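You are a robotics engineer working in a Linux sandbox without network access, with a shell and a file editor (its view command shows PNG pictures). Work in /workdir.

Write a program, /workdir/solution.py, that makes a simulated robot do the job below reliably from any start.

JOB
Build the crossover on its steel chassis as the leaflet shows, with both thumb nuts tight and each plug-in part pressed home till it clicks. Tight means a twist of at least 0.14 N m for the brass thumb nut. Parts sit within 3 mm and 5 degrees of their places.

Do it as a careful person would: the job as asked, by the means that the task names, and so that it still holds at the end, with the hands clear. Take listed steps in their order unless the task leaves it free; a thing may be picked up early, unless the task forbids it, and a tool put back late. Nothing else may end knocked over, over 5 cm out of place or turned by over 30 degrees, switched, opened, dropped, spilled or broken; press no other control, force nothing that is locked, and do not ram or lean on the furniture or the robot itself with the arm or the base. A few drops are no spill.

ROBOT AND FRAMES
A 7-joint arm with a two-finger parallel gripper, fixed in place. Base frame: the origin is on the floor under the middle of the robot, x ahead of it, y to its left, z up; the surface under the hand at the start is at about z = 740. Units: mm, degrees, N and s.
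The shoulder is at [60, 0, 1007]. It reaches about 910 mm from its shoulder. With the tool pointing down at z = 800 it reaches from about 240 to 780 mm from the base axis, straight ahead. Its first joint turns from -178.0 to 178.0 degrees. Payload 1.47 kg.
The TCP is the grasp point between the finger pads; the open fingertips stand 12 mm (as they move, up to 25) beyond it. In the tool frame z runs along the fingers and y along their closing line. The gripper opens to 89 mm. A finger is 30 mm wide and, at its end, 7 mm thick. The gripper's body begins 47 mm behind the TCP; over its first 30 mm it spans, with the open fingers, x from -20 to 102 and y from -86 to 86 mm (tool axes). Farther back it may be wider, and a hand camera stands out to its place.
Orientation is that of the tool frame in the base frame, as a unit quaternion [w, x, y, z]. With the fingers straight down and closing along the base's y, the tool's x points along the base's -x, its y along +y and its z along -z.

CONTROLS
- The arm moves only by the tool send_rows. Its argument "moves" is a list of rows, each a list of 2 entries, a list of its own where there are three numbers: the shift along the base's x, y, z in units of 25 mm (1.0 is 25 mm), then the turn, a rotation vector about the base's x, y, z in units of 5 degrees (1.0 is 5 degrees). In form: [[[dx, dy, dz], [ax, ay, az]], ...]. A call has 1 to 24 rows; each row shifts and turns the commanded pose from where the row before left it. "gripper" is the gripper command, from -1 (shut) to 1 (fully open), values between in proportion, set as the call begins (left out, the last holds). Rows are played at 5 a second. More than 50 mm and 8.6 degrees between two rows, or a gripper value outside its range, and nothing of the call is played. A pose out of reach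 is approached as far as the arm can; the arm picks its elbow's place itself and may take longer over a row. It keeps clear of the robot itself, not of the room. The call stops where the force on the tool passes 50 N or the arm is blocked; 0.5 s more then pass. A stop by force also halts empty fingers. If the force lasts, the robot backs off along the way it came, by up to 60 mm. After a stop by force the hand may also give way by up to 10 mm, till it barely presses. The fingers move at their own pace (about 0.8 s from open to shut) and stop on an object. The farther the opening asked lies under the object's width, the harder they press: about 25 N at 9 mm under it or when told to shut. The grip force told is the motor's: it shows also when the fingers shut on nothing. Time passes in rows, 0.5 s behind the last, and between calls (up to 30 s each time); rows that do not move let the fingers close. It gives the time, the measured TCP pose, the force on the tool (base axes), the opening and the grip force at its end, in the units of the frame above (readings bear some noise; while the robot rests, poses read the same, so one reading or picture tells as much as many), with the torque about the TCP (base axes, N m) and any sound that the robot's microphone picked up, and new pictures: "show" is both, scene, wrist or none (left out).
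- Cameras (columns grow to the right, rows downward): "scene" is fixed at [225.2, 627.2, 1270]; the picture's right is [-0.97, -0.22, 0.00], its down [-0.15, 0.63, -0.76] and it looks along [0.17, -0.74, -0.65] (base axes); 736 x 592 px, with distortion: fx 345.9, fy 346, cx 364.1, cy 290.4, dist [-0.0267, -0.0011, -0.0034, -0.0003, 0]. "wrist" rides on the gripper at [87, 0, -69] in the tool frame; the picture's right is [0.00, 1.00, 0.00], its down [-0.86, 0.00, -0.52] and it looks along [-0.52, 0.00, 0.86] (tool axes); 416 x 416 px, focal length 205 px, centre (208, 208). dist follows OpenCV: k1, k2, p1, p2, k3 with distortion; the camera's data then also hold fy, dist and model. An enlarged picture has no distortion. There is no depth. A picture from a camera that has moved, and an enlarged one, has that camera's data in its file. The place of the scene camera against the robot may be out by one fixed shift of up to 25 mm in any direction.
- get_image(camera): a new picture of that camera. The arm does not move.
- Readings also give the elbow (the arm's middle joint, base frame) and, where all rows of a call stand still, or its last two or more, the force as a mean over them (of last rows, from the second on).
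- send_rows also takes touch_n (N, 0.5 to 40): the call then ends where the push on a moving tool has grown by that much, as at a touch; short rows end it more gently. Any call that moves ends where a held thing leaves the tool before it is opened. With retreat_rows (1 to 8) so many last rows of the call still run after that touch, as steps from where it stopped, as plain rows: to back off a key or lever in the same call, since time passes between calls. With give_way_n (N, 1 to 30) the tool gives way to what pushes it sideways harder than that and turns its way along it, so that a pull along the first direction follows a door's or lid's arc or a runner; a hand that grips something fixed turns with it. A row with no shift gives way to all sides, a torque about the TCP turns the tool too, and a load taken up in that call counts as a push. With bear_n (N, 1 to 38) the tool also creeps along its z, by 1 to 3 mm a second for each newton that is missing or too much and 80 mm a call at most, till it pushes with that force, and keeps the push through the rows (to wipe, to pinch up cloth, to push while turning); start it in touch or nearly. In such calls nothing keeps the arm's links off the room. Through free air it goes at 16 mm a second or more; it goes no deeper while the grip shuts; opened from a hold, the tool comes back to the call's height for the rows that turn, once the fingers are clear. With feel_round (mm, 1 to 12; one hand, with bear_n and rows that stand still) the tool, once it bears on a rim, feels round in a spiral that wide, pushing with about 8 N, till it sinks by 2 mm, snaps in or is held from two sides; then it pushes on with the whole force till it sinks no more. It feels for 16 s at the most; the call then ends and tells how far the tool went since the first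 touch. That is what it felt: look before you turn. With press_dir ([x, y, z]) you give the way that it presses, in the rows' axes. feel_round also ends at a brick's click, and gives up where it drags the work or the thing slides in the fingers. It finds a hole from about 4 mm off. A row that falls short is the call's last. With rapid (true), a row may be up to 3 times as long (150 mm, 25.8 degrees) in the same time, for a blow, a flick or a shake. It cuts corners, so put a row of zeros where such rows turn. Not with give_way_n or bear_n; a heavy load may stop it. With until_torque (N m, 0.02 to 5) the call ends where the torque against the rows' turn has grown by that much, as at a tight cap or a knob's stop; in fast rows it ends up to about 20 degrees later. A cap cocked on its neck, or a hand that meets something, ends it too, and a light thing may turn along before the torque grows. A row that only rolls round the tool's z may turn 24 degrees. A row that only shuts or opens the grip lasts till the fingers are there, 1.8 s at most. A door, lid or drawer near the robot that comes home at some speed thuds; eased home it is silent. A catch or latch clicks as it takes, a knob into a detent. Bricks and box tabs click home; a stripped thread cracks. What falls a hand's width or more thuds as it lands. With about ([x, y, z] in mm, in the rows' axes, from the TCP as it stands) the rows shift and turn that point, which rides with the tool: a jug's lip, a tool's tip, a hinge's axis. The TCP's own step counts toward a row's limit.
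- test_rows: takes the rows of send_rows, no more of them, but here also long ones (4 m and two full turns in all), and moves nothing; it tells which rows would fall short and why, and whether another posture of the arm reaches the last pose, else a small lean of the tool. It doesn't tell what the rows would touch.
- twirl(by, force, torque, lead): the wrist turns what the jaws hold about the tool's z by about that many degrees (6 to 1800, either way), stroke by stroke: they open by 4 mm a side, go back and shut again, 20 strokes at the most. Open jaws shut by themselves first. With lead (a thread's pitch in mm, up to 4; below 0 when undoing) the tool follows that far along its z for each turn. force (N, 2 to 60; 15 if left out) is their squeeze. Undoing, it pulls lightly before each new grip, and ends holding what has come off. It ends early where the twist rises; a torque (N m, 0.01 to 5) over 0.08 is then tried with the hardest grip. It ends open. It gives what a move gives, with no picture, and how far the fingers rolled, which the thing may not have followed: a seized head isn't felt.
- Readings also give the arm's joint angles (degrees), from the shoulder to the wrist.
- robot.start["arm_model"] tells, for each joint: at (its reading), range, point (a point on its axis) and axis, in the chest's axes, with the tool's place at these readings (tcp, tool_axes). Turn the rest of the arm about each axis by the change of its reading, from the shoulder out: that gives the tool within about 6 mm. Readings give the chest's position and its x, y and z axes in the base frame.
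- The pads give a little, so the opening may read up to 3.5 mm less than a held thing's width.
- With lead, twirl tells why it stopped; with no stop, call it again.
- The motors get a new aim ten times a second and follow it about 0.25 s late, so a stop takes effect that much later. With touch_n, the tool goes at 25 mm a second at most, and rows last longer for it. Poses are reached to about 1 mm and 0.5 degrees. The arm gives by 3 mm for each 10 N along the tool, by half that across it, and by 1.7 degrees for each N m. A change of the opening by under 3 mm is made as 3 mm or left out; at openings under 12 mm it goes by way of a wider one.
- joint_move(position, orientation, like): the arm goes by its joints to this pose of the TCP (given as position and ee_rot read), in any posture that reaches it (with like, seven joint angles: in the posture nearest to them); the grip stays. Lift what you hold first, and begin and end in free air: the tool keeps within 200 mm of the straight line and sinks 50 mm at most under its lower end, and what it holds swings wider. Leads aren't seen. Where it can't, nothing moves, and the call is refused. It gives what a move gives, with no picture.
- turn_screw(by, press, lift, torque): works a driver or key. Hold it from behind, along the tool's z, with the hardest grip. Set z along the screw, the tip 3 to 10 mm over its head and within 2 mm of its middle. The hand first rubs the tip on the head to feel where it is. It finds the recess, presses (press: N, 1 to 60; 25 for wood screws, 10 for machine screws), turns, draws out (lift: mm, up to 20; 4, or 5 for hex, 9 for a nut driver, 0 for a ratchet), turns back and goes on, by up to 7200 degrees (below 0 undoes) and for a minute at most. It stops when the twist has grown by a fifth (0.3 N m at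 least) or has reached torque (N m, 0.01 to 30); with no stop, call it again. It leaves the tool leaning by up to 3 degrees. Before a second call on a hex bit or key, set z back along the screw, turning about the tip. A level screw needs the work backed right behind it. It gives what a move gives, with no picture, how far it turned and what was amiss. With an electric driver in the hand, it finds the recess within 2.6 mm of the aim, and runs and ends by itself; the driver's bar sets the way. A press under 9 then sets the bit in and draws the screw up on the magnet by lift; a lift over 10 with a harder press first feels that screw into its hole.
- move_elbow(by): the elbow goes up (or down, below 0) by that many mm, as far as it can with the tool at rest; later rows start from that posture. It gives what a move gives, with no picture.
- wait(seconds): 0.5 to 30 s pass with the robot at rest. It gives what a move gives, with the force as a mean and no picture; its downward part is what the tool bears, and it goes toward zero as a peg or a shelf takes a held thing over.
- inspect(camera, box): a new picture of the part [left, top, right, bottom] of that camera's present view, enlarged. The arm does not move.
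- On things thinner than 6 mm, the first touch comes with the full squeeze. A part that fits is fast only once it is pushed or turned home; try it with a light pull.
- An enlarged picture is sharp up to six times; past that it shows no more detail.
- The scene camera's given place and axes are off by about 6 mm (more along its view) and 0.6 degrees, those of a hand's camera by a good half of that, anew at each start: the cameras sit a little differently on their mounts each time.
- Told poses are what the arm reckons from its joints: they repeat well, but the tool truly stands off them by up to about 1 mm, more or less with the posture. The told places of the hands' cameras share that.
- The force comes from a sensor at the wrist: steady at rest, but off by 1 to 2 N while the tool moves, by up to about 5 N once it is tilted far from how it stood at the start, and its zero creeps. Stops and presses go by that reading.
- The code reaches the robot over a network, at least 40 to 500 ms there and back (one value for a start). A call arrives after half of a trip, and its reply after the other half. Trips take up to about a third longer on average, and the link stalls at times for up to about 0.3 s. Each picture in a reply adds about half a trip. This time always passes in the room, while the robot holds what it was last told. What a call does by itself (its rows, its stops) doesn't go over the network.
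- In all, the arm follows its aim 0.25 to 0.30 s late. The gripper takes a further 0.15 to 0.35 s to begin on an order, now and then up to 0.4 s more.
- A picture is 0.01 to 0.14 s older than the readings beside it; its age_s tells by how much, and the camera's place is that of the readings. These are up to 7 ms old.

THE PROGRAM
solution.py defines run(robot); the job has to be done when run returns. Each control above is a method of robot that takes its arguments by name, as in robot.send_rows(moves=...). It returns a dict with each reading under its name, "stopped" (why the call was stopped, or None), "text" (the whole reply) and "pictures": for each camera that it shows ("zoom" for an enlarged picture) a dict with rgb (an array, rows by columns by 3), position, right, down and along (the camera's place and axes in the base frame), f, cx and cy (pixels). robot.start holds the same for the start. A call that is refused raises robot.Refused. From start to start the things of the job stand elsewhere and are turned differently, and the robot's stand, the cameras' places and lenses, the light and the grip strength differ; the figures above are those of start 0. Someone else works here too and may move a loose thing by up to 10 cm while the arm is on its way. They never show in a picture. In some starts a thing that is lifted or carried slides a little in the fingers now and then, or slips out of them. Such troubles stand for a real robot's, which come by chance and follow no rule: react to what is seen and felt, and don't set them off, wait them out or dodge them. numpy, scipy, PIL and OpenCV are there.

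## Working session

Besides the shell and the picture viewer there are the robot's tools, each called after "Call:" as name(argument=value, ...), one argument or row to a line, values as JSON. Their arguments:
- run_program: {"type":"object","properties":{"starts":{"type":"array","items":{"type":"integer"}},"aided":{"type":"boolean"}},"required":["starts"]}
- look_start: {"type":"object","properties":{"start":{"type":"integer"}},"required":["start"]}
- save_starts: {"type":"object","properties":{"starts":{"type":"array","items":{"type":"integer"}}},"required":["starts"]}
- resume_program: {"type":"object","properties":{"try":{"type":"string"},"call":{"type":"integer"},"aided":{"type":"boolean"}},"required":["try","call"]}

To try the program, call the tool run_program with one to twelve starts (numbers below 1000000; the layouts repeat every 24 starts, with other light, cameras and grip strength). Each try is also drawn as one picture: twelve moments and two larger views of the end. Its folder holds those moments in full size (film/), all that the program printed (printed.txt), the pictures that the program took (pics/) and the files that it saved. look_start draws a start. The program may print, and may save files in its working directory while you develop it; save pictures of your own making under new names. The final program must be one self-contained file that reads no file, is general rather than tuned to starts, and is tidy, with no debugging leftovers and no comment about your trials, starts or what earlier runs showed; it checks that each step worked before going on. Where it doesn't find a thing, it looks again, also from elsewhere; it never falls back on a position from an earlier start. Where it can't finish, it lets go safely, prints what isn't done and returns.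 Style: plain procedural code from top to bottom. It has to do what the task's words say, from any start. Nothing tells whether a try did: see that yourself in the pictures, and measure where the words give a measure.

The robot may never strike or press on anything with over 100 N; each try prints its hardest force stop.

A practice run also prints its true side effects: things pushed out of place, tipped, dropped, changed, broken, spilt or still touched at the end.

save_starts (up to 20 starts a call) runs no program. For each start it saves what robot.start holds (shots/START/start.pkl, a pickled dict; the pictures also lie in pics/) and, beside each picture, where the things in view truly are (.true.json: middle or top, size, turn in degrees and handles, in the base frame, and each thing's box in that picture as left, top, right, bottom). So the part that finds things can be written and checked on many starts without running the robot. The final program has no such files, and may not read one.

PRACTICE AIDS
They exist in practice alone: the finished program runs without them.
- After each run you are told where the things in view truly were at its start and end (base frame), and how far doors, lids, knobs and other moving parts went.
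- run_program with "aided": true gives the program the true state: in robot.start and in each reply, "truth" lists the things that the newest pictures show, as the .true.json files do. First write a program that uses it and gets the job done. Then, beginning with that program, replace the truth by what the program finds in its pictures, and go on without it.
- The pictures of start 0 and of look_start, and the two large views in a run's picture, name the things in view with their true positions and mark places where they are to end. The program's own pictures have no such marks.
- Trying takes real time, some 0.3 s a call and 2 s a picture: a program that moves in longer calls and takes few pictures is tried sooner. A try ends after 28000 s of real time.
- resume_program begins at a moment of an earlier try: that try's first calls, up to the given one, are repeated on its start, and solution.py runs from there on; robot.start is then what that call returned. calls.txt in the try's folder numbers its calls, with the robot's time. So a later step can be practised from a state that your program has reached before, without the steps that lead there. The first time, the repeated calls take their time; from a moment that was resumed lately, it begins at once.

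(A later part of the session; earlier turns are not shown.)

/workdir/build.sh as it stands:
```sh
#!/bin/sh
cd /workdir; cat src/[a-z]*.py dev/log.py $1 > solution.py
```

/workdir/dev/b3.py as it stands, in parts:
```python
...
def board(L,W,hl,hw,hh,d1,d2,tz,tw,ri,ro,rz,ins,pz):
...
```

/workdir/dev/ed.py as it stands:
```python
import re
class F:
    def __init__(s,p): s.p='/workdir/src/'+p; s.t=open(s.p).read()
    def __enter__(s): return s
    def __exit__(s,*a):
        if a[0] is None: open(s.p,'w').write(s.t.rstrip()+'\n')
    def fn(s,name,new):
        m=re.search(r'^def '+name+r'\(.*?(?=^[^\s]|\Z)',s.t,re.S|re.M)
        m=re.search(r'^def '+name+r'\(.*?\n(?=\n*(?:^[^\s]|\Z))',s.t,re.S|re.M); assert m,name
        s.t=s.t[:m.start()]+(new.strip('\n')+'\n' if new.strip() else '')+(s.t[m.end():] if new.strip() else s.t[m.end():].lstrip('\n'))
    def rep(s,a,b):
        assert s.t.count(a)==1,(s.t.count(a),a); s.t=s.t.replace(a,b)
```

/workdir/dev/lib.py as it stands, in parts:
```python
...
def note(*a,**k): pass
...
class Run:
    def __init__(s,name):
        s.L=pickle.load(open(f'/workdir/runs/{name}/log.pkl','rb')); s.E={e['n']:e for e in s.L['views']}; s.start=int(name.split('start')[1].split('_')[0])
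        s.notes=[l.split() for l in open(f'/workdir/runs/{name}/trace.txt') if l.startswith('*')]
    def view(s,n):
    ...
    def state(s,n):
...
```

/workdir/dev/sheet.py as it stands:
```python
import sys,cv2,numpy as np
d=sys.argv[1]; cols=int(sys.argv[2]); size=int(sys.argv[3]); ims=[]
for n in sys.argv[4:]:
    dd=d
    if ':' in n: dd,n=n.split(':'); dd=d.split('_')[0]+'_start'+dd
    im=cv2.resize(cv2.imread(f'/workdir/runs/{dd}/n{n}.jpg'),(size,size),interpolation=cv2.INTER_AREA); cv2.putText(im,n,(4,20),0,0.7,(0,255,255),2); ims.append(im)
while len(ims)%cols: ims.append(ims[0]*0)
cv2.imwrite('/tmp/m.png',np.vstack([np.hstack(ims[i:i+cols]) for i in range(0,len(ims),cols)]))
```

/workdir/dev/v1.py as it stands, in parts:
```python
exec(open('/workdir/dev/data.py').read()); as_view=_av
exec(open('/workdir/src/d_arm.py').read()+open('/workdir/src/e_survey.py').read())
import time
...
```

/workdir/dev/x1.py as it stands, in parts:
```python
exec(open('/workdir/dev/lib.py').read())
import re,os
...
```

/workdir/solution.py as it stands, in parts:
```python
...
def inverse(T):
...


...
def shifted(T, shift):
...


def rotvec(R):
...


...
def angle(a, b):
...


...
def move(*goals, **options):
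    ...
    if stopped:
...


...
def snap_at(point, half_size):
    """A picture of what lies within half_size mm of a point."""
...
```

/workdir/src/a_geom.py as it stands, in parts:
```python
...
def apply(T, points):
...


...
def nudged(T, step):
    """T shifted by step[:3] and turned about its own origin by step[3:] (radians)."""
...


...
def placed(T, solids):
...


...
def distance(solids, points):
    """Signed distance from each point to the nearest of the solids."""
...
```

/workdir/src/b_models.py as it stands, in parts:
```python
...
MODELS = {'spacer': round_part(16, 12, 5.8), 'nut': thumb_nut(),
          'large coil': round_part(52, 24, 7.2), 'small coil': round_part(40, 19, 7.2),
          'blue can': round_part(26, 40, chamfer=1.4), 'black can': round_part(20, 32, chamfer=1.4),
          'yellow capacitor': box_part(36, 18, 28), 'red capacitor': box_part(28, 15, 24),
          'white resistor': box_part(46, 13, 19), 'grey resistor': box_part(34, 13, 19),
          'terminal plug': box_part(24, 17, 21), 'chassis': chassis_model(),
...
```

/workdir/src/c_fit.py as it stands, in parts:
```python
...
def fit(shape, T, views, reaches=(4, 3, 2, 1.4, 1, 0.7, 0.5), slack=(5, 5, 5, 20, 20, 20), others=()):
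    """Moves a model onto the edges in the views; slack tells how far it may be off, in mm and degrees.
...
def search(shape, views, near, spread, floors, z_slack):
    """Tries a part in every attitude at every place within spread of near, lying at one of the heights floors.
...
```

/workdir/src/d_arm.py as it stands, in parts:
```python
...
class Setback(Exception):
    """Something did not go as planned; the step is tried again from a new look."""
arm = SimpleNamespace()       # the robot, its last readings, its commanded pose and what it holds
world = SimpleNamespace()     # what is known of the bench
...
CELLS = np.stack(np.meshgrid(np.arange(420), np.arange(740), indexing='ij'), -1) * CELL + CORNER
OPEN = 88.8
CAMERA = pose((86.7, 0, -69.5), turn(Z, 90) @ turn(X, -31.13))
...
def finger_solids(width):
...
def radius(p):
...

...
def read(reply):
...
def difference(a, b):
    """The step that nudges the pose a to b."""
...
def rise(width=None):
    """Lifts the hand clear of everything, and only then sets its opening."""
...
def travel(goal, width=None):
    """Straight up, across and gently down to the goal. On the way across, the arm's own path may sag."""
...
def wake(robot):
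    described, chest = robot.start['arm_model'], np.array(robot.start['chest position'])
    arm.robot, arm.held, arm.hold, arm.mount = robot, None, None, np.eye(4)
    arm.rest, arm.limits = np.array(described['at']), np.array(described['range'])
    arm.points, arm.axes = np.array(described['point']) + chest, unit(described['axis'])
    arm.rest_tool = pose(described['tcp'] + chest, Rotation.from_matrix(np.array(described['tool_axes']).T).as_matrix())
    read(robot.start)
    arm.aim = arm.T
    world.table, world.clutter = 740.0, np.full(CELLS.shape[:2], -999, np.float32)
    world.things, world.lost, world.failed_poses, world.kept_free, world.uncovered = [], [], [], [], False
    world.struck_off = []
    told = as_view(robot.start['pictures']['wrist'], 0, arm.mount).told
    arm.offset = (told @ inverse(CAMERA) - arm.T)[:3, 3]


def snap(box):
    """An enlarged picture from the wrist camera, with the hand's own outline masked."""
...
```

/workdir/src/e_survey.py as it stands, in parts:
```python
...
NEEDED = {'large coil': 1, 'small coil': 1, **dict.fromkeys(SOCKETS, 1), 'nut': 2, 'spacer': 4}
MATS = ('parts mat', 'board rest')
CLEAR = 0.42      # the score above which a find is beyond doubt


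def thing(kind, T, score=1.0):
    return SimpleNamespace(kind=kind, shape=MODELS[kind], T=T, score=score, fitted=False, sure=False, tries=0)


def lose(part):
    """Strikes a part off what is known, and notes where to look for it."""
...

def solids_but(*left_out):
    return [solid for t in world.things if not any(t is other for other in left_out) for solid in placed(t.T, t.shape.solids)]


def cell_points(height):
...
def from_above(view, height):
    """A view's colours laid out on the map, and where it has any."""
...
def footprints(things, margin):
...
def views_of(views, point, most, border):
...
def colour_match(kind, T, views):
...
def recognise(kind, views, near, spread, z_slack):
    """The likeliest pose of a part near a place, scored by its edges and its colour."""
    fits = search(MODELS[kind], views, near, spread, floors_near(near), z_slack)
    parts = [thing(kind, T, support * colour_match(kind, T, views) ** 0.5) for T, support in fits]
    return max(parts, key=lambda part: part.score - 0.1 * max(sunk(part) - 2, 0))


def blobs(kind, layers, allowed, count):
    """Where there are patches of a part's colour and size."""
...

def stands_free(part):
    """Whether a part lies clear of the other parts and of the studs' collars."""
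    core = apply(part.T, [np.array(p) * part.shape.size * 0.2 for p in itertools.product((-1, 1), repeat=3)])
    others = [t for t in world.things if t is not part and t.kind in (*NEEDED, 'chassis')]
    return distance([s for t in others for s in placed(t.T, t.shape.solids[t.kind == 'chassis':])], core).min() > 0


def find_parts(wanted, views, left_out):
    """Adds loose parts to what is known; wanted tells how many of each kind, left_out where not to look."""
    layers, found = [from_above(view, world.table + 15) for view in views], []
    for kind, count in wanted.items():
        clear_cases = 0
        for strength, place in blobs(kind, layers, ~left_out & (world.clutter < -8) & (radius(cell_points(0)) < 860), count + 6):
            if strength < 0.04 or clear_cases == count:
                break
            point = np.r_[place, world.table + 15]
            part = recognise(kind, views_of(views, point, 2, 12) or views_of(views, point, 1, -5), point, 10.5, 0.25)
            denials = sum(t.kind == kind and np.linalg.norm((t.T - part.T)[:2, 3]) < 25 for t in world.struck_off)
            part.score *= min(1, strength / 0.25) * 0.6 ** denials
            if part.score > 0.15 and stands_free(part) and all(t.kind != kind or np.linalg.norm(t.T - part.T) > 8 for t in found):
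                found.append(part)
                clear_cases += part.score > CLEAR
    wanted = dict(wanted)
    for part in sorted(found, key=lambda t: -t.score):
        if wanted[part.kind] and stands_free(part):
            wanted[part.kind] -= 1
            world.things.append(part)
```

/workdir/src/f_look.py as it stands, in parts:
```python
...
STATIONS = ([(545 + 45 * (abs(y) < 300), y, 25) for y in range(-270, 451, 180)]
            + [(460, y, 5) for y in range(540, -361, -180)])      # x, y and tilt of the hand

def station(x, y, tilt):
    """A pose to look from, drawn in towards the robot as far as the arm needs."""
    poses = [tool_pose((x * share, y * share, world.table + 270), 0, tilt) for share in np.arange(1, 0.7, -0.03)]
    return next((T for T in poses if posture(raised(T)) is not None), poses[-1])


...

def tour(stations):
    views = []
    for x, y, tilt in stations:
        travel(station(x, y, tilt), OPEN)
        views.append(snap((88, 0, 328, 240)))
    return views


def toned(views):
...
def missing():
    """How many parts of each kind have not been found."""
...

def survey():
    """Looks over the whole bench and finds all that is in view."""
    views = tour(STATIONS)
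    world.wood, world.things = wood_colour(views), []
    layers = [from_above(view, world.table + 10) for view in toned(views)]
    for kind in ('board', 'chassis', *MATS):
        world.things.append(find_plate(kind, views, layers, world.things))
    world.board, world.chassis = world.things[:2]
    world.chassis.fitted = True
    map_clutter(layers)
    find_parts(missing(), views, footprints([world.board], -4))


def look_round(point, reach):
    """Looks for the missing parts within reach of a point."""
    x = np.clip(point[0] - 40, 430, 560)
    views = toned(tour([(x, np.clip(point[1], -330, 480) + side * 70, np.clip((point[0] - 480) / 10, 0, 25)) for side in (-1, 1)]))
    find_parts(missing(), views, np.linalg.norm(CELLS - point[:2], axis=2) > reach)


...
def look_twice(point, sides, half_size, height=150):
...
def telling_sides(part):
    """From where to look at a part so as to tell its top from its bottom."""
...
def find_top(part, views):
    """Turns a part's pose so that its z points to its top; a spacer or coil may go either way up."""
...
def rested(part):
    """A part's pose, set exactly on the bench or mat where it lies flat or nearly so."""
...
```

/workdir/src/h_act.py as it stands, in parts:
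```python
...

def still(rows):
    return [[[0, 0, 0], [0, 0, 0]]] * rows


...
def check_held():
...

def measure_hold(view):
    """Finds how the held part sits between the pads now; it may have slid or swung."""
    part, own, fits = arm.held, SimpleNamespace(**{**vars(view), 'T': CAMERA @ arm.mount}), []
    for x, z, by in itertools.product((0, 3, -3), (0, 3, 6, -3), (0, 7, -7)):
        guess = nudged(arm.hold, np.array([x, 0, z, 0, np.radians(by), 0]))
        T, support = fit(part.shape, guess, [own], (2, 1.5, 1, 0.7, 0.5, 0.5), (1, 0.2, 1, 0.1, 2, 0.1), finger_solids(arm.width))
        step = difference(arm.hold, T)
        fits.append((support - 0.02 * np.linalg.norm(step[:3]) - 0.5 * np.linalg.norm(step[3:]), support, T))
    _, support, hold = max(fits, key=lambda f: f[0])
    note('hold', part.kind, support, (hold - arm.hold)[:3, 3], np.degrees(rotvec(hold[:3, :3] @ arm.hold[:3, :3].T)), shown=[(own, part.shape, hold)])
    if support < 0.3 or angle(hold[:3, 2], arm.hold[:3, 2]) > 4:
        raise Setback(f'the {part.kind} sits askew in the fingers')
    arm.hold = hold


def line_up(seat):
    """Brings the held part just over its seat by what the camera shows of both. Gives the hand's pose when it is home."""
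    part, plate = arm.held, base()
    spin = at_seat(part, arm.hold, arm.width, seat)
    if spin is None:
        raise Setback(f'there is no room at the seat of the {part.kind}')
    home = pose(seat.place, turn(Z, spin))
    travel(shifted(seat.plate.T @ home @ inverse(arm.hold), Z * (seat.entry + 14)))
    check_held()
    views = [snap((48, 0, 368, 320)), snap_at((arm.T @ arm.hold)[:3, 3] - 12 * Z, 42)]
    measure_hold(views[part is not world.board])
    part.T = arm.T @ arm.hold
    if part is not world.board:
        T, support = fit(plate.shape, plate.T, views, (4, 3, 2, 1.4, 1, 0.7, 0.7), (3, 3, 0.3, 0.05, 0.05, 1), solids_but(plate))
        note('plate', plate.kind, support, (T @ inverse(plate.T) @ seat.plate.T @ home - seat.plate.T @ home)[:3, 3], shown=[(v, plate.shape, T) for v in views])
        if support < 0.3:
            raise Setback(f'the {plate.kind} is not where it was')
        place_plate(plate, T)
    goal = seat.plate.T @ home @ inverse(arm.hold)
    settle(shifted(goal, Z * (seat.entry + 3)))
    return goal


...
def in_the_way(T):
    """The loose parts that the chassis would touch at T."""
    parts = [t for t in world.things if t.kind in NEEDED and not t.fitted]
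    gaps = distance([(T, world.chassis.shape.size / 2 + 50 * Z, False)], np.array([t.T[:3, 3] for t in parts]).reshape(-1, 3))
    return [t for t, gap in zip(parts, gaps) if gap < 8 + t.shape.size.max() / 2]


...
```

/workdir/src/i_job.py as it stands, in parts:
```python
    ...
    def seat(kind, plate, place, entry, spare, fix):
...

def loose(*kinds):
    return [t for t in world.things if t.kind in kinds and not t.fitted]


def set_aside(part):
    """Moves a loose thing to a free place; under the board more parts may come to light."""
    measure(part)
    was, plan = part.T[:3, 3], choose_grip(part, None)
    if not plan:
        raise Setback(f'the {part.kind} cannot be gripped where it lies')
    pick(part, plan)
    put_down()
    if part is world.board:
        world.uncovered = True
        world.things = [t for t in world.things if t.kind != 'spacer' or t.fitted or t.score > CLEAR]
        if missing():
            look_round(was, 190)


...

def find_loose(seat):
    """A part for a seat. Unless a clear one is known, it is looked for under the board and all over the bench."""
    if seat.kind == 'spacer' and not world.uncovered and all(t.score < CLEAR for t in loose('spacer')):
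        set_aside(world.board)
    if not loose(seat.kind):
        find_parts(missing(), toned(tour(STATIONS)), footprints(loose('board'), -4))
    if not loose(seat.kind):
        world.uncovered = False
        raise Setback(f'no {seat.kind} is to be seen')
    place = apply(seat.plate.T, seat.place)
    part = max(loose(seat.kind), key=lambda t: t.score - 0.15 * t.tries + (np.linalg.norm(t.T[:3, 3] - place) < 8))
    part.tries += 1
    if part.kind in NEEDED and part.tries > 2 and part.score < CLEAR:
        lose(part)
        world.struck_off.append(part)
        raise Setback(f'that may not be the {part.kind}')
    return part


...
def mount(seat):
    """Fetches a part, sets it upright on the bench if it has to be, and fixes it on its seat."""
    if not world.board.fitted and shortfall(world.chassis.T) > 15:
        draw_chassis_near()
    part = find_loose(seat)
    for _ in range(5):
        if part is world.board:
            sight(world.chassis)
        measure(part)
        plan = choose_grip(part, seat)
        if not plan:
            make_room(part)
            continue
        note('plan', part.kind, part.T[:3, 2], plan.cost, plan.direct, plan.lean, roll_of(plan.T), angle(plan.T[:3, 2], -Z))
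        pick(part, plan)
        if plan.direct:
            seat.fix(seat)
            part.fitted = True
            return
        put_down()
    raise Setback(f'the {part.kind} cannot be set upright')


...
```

```bash
cd /workdir && cat > /tmp/e3.py <<'EOF'
import sys; sys.path.insert(0,'/workdir/dev')
from ed import F
with F('d_arm.py') as f:
    f.rep("    world.things, world.lost, world.failed_poses, world.kept_free, world.uncovered = [], [], [], [], False\n    world.struck_off = []\n",
          "    world.things, world.lost, world.failed_poses, world.kept_free = [], [], [], []\n    world.uncovered, world.searches = False, 0\n")
with F('e_survey.py') as f:
    f.rep("CLEAR = 0.42 ","CLEAR = 0.45 ")
    f.rep('''def thing(kind, T, score=1.0):
    return SimpleNamespace(kind=kind, shape=MODELS[kind], T=T, score=score, fitted=False, sure=False, tries=0)''',
'''def thing(kind, T, score=1.0, support=1.0):
    return SimpleNamespace(kind=kind, shape=MODELS[kind], T=T, score=score, support=support, fitted=False, sure=False, tries=0)''')
    f.rep("support * colour_match(kind, T, views) ** 0.5) for T","support * colour_match(kind, T, views) ** 0.5, support) for T")
    f.fn('stands_free','''
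def stands_free(part, others):
    """Whether a part lies clear of the other parts and of the chassis's pins and studs."""
    core = apply(part.T, [np.array(p) * part.shape.size * 0.2 for p in itertools.product((-1, 1), repeat=3)])
    others = [t for t in others if t.kind in (*NEEDED, 'chassis')]
    return distance([s for t in others for s in placed(t.T, t.shape.solids[t.kind == 'chassis':])], core).min() > 0
''')
    f.fn('find_parts','''
def find_parts(wanted, views, left_out):
    """What may be loose parts, the likeliest first; wanted tells how many of each kind, left_out where not to look."""
    layers, found = [from_above(view, world.table + 15) for view in views], []
    allowed = ~left_out & (world.clutter < -8) & (radius(cell_points(0)) < 860)
    for kind, count in wanted.items():
        for strength, place in blobs(kind, layers, allowed, count + 6):
            same = [t for t in found if t.kind == kind]
            if strength < 0.04 or sum(t.score > CLEAR for t in same) == count:
                break
            point = np.r_[place, world.table + 15]
            part = recognise(kind, views_of(views, point, 2, 12) or views_of(views, point, 1, -5), point, 10.5, 0.25)
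            part.score *= min(1, strength / 0.25)
            if part.score > 0.15 - 0.03 * min(world.searches, 3) and stands_free(part, world.things + same):
                found.append(part)
    return sorted(found, key=lambda t: -t.score)
''')
with F('f_look.py') as f:
    f.rep("def station(x, y, tilt):","def station(x, y, tilt, height=270):")
    f.rep("world.table + 270), 0, tilt) for share","world.table + height), 0, tilt) for share")
    f.fn('tour','''
def tour(stations):
    views = []
    for place in stations:
        travel(station(*place), OPEN)
        views.append(snap((88, 0, 328, 240)))
    return views
''')
    f.rep("def survey():",'''def gather(views, left_out):
    """Adds the missing parts that some views show to what is known; a doubtful find has to stand a close look."""
    for part in find_parts(missing(), views, left_out):
        if part.kind in missing() and stands_free(part, world.things):
            try:
                if part.score > CLEAR or (look_closely(part) and stands_free(part, world.things)):
                    world.things.append(part)
            except Setback:
                rise()


def survey():''')
    f.rep("    find_parts(missing(), views, footprints([world.board], -4))","    gather(views, footprints([world.board], -4))")
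    f.rep("    find_parts(missing(), views, np.linalg.norm(CELLS - point[:2], axis=2) > reach)\n",
'''    gather(views, np.linalg.norm(CELLS - point[:2], axis=2) > reach)


def look_everywhere():
    """Looks for the missing parts all over the bench, each time from other places and with less doubt."""
    aside, height = (90, 0, 45)[world.searches % 3], (270, 220)[world.searches % 2]
    views = toned(tour([(x + 10, y - aside, tilt + 5, height) for x, y, tilt in [(560, 600, 20), *STATIONS]]))
    gather(views, footprints([world.board] * (not world.board.fitted), -4))
    world.searches += 1
''')
    f.fn('examine','''
def look_closely(part):
    """Measures a loose part, and those next to it, from close by. Gives the views, or None if it is not there."""
    point = part.T[:3, 3]
    views = look_twice(point, telling_sides(part), 62)
    seen = recognise(part.kind, views, point, 13.5, 1.0)
    note('examine', part.kind, seen.score, seen.T[:3, 3], seen.T[:3, 2], seen.support, shown=[(v, seen.shape, seen.T) for v in views])
    enough = (0.35 if part.kind == 'spacer' else 0.27) - 0.02 * min(world.searches, 4)
    if seen.support < enough or seen.score < 0.3 * seen.support or not stands_free(seen, [t for t in world.things if t.fitted]):
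        return None
    part.T, part.score = rested(seen), seen.score
    for other in [t for t in loose(*NEEDED) if t is not part and np.linalg.norm(t.T[:3, 3] - point) < 55]:
        seen = recognise(other.kind, views, other.T[:3, 3], 13.5, 1.0)
        if seen.score > 0.3 and stands_free(seen, [t for t in world.things if t.fitted or t is part]):
            other.T, other.score = rested(seen), seen.score
    return views


def examine(part):
    views = look_closely(part)
    if not views:
        lose(part)
        raise Setback(f'the {part.kind} is not where it was')
    find_top(part, views)
''')
with F('i_job.py') as f:
    f.fn('loose','')
    f.rep("        world.things = [t for t in world.things if t.kind != 'spacer' or t.fitted or t.score > CLEAR]\n",
          "        world.things = [t for t in world.things if t.kind != 'spacer' or t.fitted or t.tries < 2]\n")
    f.fn('find_loose','''
def find_loose(seat):
    """A part for a seat. If none is known that can be had, it is looked for under the board and all over the bench."""
    if seat.kind == 'spacer' and not world.uncovered and all(t.tries > 1 for t in loose('spacer')):
        set_aside(world.board)
    if not loose(seat.kind):
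        look_everywhere()
    if not loose(seat.kind):
        world.uncovered = world.searches % 3 > 0
        raise Setback(f'no {seat.kind} is to be seen')
    place = apply(seat.plate.T, seat.place)
    part = max(loose(seat.kind), key=lambda t: t.score - 0.15 * t.tries + (np.linalg.norm(t.T[:3, 3] - place) < 8))
    part.tries += 1
    if part.kind in NEEDED and part.tries > 4:
        lose(part)
        raise Setback(f'that may not be the {part.kind}')
    return part
''')
    f.rep("            part.fitted = True\n","            part.fitted, world.searches, world.failed_poses = True, 0, []\n")
with F('e_survey.py') as f:
    f.rep("def solids_but(","def loose(*kinds):\n    return [t for t in world.things if t.kind in kinds and not t.fitted]\n\n\ndef solids_but(")
with F('h_act.py') as f:
    f.rep("    parts = [t for t in world.things if t.kind in NEEDED and not t.fitted]\n","    parts = loose(*NEEDED)\n")
EOF
python3 /tmp/e3.py; grep -n "find_parts\|stands_free\|struck" src/*.py | cut -c1-140
```

```text
src/e_survey.py:176:def stands_free(part, others):
src/e_survey.py:183:def find_parts(wanted, views, left_out):
src/e_survey.py:195:            if part.score > 0.15 - 0.03 * min(world.searches, 3) and stands_free(part, world.things + same):
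src/f_look.py:56:    for part in find_parts(missing(), views, left_out):
src/f_look.py:57:        if part.kind in missing() and stands_free(part, world.things):
src/f_look.py:59:                if part.score > CLEAR or (look_closely(part) and stands_free(part, world.things)):
src/f_look.py:192:    if seen.support < enough or seen.score < 0.3 * seen.support or not stands_free(seen, [t for t in world.things if t.fit
src/f_look.py:197:        if seen.score > 0.3 and stands_free(seen, [t for t in world.things if t.fitted or t is part]):
```

```bash
cd /workdir && grep -h '^\*.* hold \|^\*.* hover\|^\*.* plate ' runs/014_start12/trace.txt | cut -c1-100 | tail -24; python3 dev/sheet.py 014_start12 3 500 48 67 77
```

```text
* 120 hold spacer 0.61 [-0.86 0.07 -0.86] [0.00 0.83 -0.00] pic[23]
* 120 plate chassis 0.48 [0.25 1.18 -0.20] pic[24, 25]
* 166 hover spacer 0.06 [0.36 -0.54 0.00] pic[31]
* 188 hover board 0.67 [0.17 1.17 -0.02] pic[38]
* 196 hold board 0.61 [-0.38 0.32 0.23] [-0.06 0.28 0.15] pic[39]
* 216 hover yellow capacitor 0.65 [-0.32 1.21 -0.00] pic[44]
* 239 hover yellow capacitor 0.88 [0.85 -0.51 -0.00] pic[47]
* 247 hold yellow capacitor 0.54 [0.76 0.05 -2.51] [-0.00 0.04 0.00] pic[48]
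* 247 plate board 0.70 [0.13 0.43 0.35] pic[49, 50]
* 265 hover red capacitor 0.80 [0.44 0.11 -0.00] pic[54]
* 287 hover red capacitor 0.88 [0.67 0.19 -0.00] pic[57]
* 295 hold red capacitor 0.58 [-0.20 0.03 -0.08] [-0.00 0.28 0.00] pic[58]
* 295 plate board 0.63 [0.68 -0.68 0.31] pic[59, 60]
* 321 hover white resistor 0.84 [0.07 0.13 0.00] pic[66]
* 329 hold white resistor 0.62 [2.65 -0.01 -3.1] [0.00 1.44 -0.00] pic[67]
* 329 plate board 0.73 [-1.09 0.31 0.23] pic[68, 69]
* 347 hover grey resistor 0.39 [2.52 -1.75 -0.00] pic[73]
* 369 hover grey resistor 0.88 [0.60 -0.33 -0.00] pic[76]
* 377 hold grey resistor 0.61 [0.65 0.02 -2.51] [-0.00 0.08 0.00] pic[77]
* 377 plate board 0.70 [0.88 0.02 -0.08] pic[78, 79]
* 396 hover terminal plug 0.95 [0.74 -0.44 -0.00] pic[83]
* 416 hover terminal plug 0.79 [0.07 0.08 0.00] pic[86]
* 424 hold terminal plug 0.67 [0.01 -0.00 -0.30] [-0.00 -0.02 0.00] pic[87]
* 424 plate board 0.67 [-0.70 -0.26 0.02] pic[88, 89]
```

View /tmp/m.png

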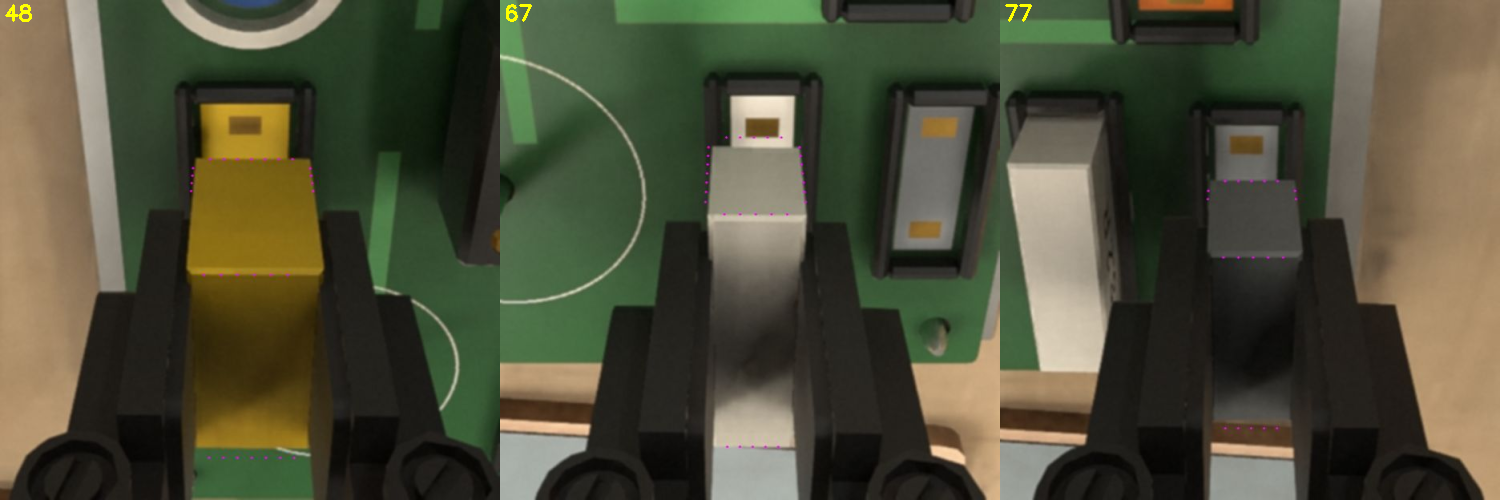

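```bash
cd /workdir && cat > dev/x2.py <<'EOF'
exec(open('/workdir/dev/lib.py').read())
import re
for name in sys.argv[1:]:
    R=Run(name); L=[l for l in open(f'/workdir/runs/{name}/trace.txt') if l.startswith('*')]
    for i,l in enumerate(L):
        m=re.match(r'\* (\d+) hold (.+?) ([\d.]+) \[(.+?)\]',l)
        if not m: continue
        n=int(m[1]); kind=m[2]; n-=kind=='board'; e=R.E[n]; R.state(n); v=R.view(n); own=SimpleNamespace(**{**vars(v),'T':CAMERA@arm.mount}); fits=[]
        for x,z,by in itertools.product((0,3,-3),(0,3,6,-3),(0,7,-7)):
            T,s=fit(MODELS[kind],nudged(e['hold'],np.array([x,0,z,0,np.radians(by),0])),[own],(2,1.5,1,.7,.5,.5),(1,.2,1,.1,2,.1),finger_solids(arm.width))
            d=difference(e['hold'],T); fits.append((s,d[0],d[2],np.degrees(d[4])))
        b=max(fits,key=lambda f:f[0]-0.02*np.hypot(f[1],f[2])-0.5*abs(np.radians(f[3])))
        nxt=[x.split()[2:5] for x in L[i+1:i+6] if re.search(' (down|pressed|felt|SETBACK) ',x)]
        if np.hypot(b[1],b[2])>1.3 or abs(b[3])>2 or fits[0][0]<0.4: print(name[2:].replace('start',''),n,kind[:8],'zero %.2f x%.1f z%.1f a%.1f'%fits[0],'| best %.2f x%.1f z%.1f a%.1f'%b,'|',' '.join(' '.join(x[:3 if x[0]=='pressed' else 2]) for x in nxt))
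EOF
export OMP_NUM_THREADS=1 OPENBLAS_NUM_THREADS=1; (python3 dev/x2.py 014_start2 014_start12 013_start7 > /tmp/a.txt &  python3 dev/x2.py 014_start4 013_start13 013_start18 > /tmp/b.txt; wait); cat /tmp/a.txt /tmp/b.txt; grep -c '^\*.* hold ' runs/01[34]*/trace.txt | tr '\n' ' '
```

```text
4_2 309 red capa zero 0.41 x-0.5 z-0.2 a1.3 | best 0.64 x-0.4 z-0.4 a6.9 | SETBACK the
4_2 432 grey res zero 0.47 x0.3 z0.2 a-0.4 | best 0.67 x-0.2 z2.9 a0.6 | down 0.89 pressed False 0.79
4_12 247 yellow c zero 0.45 x-0.4 z-0.1 a-0.4 | best 0.54 x0.8 z-2.5 a0.0 | down 6.9 pressed True 2.83
4_12 329 white re zero 0.49 x-0.3 z-0.3 a-0.1 | best 0.60 x2.6 z-3.1 a1.4 | down 8.0 pressed True 3.1
4_12 377 grey res zero 0.53 x-0.5 z-0.6 a0.5 | best 0.61 x0.6 z-2.5 a0.1 | down 3.7 pressed True 2.33
3_7 117 spacer zero 0.69 x0.3 z0.5 a-0.2 | best 0.73 x-1.0 z1.9 a-0.1 | down -1.18
3_7 244 spacer zero 0.59 x0.2 z0.6 a-0.2 | best 0.71 x-1.1 z1.9 a-0.1 | down -1.71
4_4 449 white re zero 0.59 x0.4 z0.2 a0.7 | best 0.67 x2.1 z-0.9 a0.2 | down 2.11 pressed True 0.31
4_4 494 grey res zero 0.68 x0.9 z0.7 a0.2 | best 0.74 x2.7 z-0.3 a-0.1 | down 5.1 pressed True 1.34
4_4 543 terminal zero 0.45 x0.1 z0.2 a1.2 | best 0.55 x1.8 z-1.0 a0.2 | down 2.57 pressed True 1.57
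runs/013_start10/trace.txt:0 runs/013_start13/trace.txt:10 runs/013_start18/trace.txt:9 runs/013_start7/trace.txt:3 runs/014_start12/trace.txt:9 runs/014_start2/trace.txt:12 runs/014_start4/trace.txt:9 
```

```bash
cd /workdir && cat > /tmp/e4.py <<'EOF'
import sys; sys.path.insert(0,'/workdir/dev')
from ed import F
with F('h_act.py') as f:
    f.fn('measure_hold','''
def snap_held():
    return snap(WIDE) if arm.held is world.board else snap_at((arm.T @ arm.hold)[:3, 3] - 12 * Z, 42)


def measure_hold(views):
    """Finds how the held part sits between the pads now; it may have slid or swung, but that needs clear signs."""
    part, own, fits = arm.held, [SimpleNamespace(**{**vars(view), 'T': CAMERA @ arm.mount}) for view in views], []
    for x, z, by in itertools.product((0, 3, -3), (0, 3, 6, -3), (0, 7, -7)):
        guess = nudged(arm.hold, np.array([x, 0, z, 0, np.radians(by), 0]))
        T, support = fit(part.shape, guess, own, (2, 1.5, 1, 0.7, 0.5, 0.5), (1, 0.2, 1, 0.1, 2, 0.1), finger_solids(arm.width))
        step = difference(arm.hold, T)
        slide = np.linalg.norm(step[:3]) + 25 * np.linalg.norm(step[3:])
        fits.append((support - min(0.04 * slide, 0.08 + 0.01 * slide), support, T))
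    _, support, hold = max(fits, key=lambda f: f[0])
    note('hold', part.kind, support, (hold - arm.hold)[:3, 3], np.degrees(rotvec(hold[:3, :3] @ arm.hold[:3, :3].T)), shown=[(own[-1], part.shape, hold)])
    if support < 0.3 or angle(hold[:3, 2], arm.hold[:3, 2]) > 4:
        raise Setback(f'the {part.kind} sits askew in the fingers')
    arm.hold = hold
''')
    f.rep('''    travel(shifted(seat.plate.T @ home @ inverse(arm.hold), Z * (seat.entry + 14)))
    check_held()
    views = [snap((48, 0, 368, 320)), snap_at((arm.T @ arm.hold)[:3, 3] - 12 * Z, 42)]
    measure_hold(views[part is not world.board])
    part.T = arm.T @ arm.hold
    if part is not world.board:
''','''    travel(shifted(seat.plate.T @ home @ inverse(arm.hold), Z * (seat.entry + 26)))
    views = [snap_held()]
    move(shifted(arm.aim, -12 * Z), pace=5, touch_n=8)
    check_held()
    views.append(snap_held())
    measure_hold(views)
    part.T = arm.T @ arm.hold
    if part is not world.board:
        views[0] = snap(WIDE)
''')
    f.rep("def still(rows):","WIDE = (48, 0, 368, 320)      # the part of the wrist camera's picture that shows the work round the fingers\n\n\ndef still(rows):")
EOF
python3 /tmp/e4.py; ./build.sh; python3 - <<'EOF'
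import ast,builtins,sys
src=open('/workdir/solution.py').read(); t=ast.parse(src)
defined=set(dir(builtins))
for n in ast.walk(t):
    if isinstance(n,(ast.FunctionDef,ast.ClassDef)): defined.add(n.name)
    elif isinstance(n,ast.Name) and isinstance(n.ctx,ast.Store): defined.add(n.id)
    elif isinstance(n,ast.arg): defined.add(n.arg)
    elif isinstance(n,ast.alias): defined.add((n.asname or n.name).split('.')[0])
    elif isinstance(n,ast.ExceptHandler) and n.name: defined.add(n.name)
print('undefined',{n.id for n in ast.walk(t) if isinstance(n,ast.Name) and n.id not in defined})
EOF
cat > dev/lint.py <<'EOF'
import symtable,builtins,sys,ast
src=open('/workdir/solution.py').read(); top=symtable.symtable(src,'s','exec'); G={s.get_name() for s in top.get_symbols() if s.is_assigned() or s.is_imported() or s.is_namespace()}; used=set()
def walk(t):
    for s in t.get_symbols():
        if s.is_global() and s.is_referenced():
            used.add(s.get_name())
            if s.get_name() not in G and not hasattr(builtins,s.get_name()): print('undefined',s.get_name(),'in',t.get_name())
        elif t is not top and s.is_local() and not s.is_referenced() and s.get_name()[0] not in '_.' and not any(s.get_name() in [x.get_name() for x in c.get_symbols() if x.is_free()] for c in t.get_children()): print('unused',s.get_name(),'in',t.get_name())
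    for c in t.get_children(): walk(c)
walk(top); print('unused globals',G-used, 'lines',src.count('\n'),'longest',max(map(len,src.split('\n'))))
EOF
python3 dev/lint.py
```

```text
undefined set()
unused T in placed
unused face1 in line_edge
unused face2 in line_edge
unused chamfer in round_part
unused shape in fit
unused others in fit
unused reach in fit
unused leans in attitudes
unused z_slack in search
unused pace in follow
unused kinds in loose
unused left_out in solids_but
unused border in views_of
unused shape in colour_match
unused points in colour_match
unused x in station
unused y in station
unused tilt in station
unused height in station
unused x in look_round
unused aside in look_everywhere
unused height in look_everywhere
unused length in compass
unused width in top_evidence
unused z in top_evidence
unused S in closings
unused point in nearby
unused reach in nearby
unused slack in sits_home
unused globals set() lines 1763 longest 284
```

```bash
cd /workdir && sed -i '/elif t is not top/d' dev/lint.py && python3 dev/lint.py
```

```text
unused globals set() lines 1763 longest 284
```

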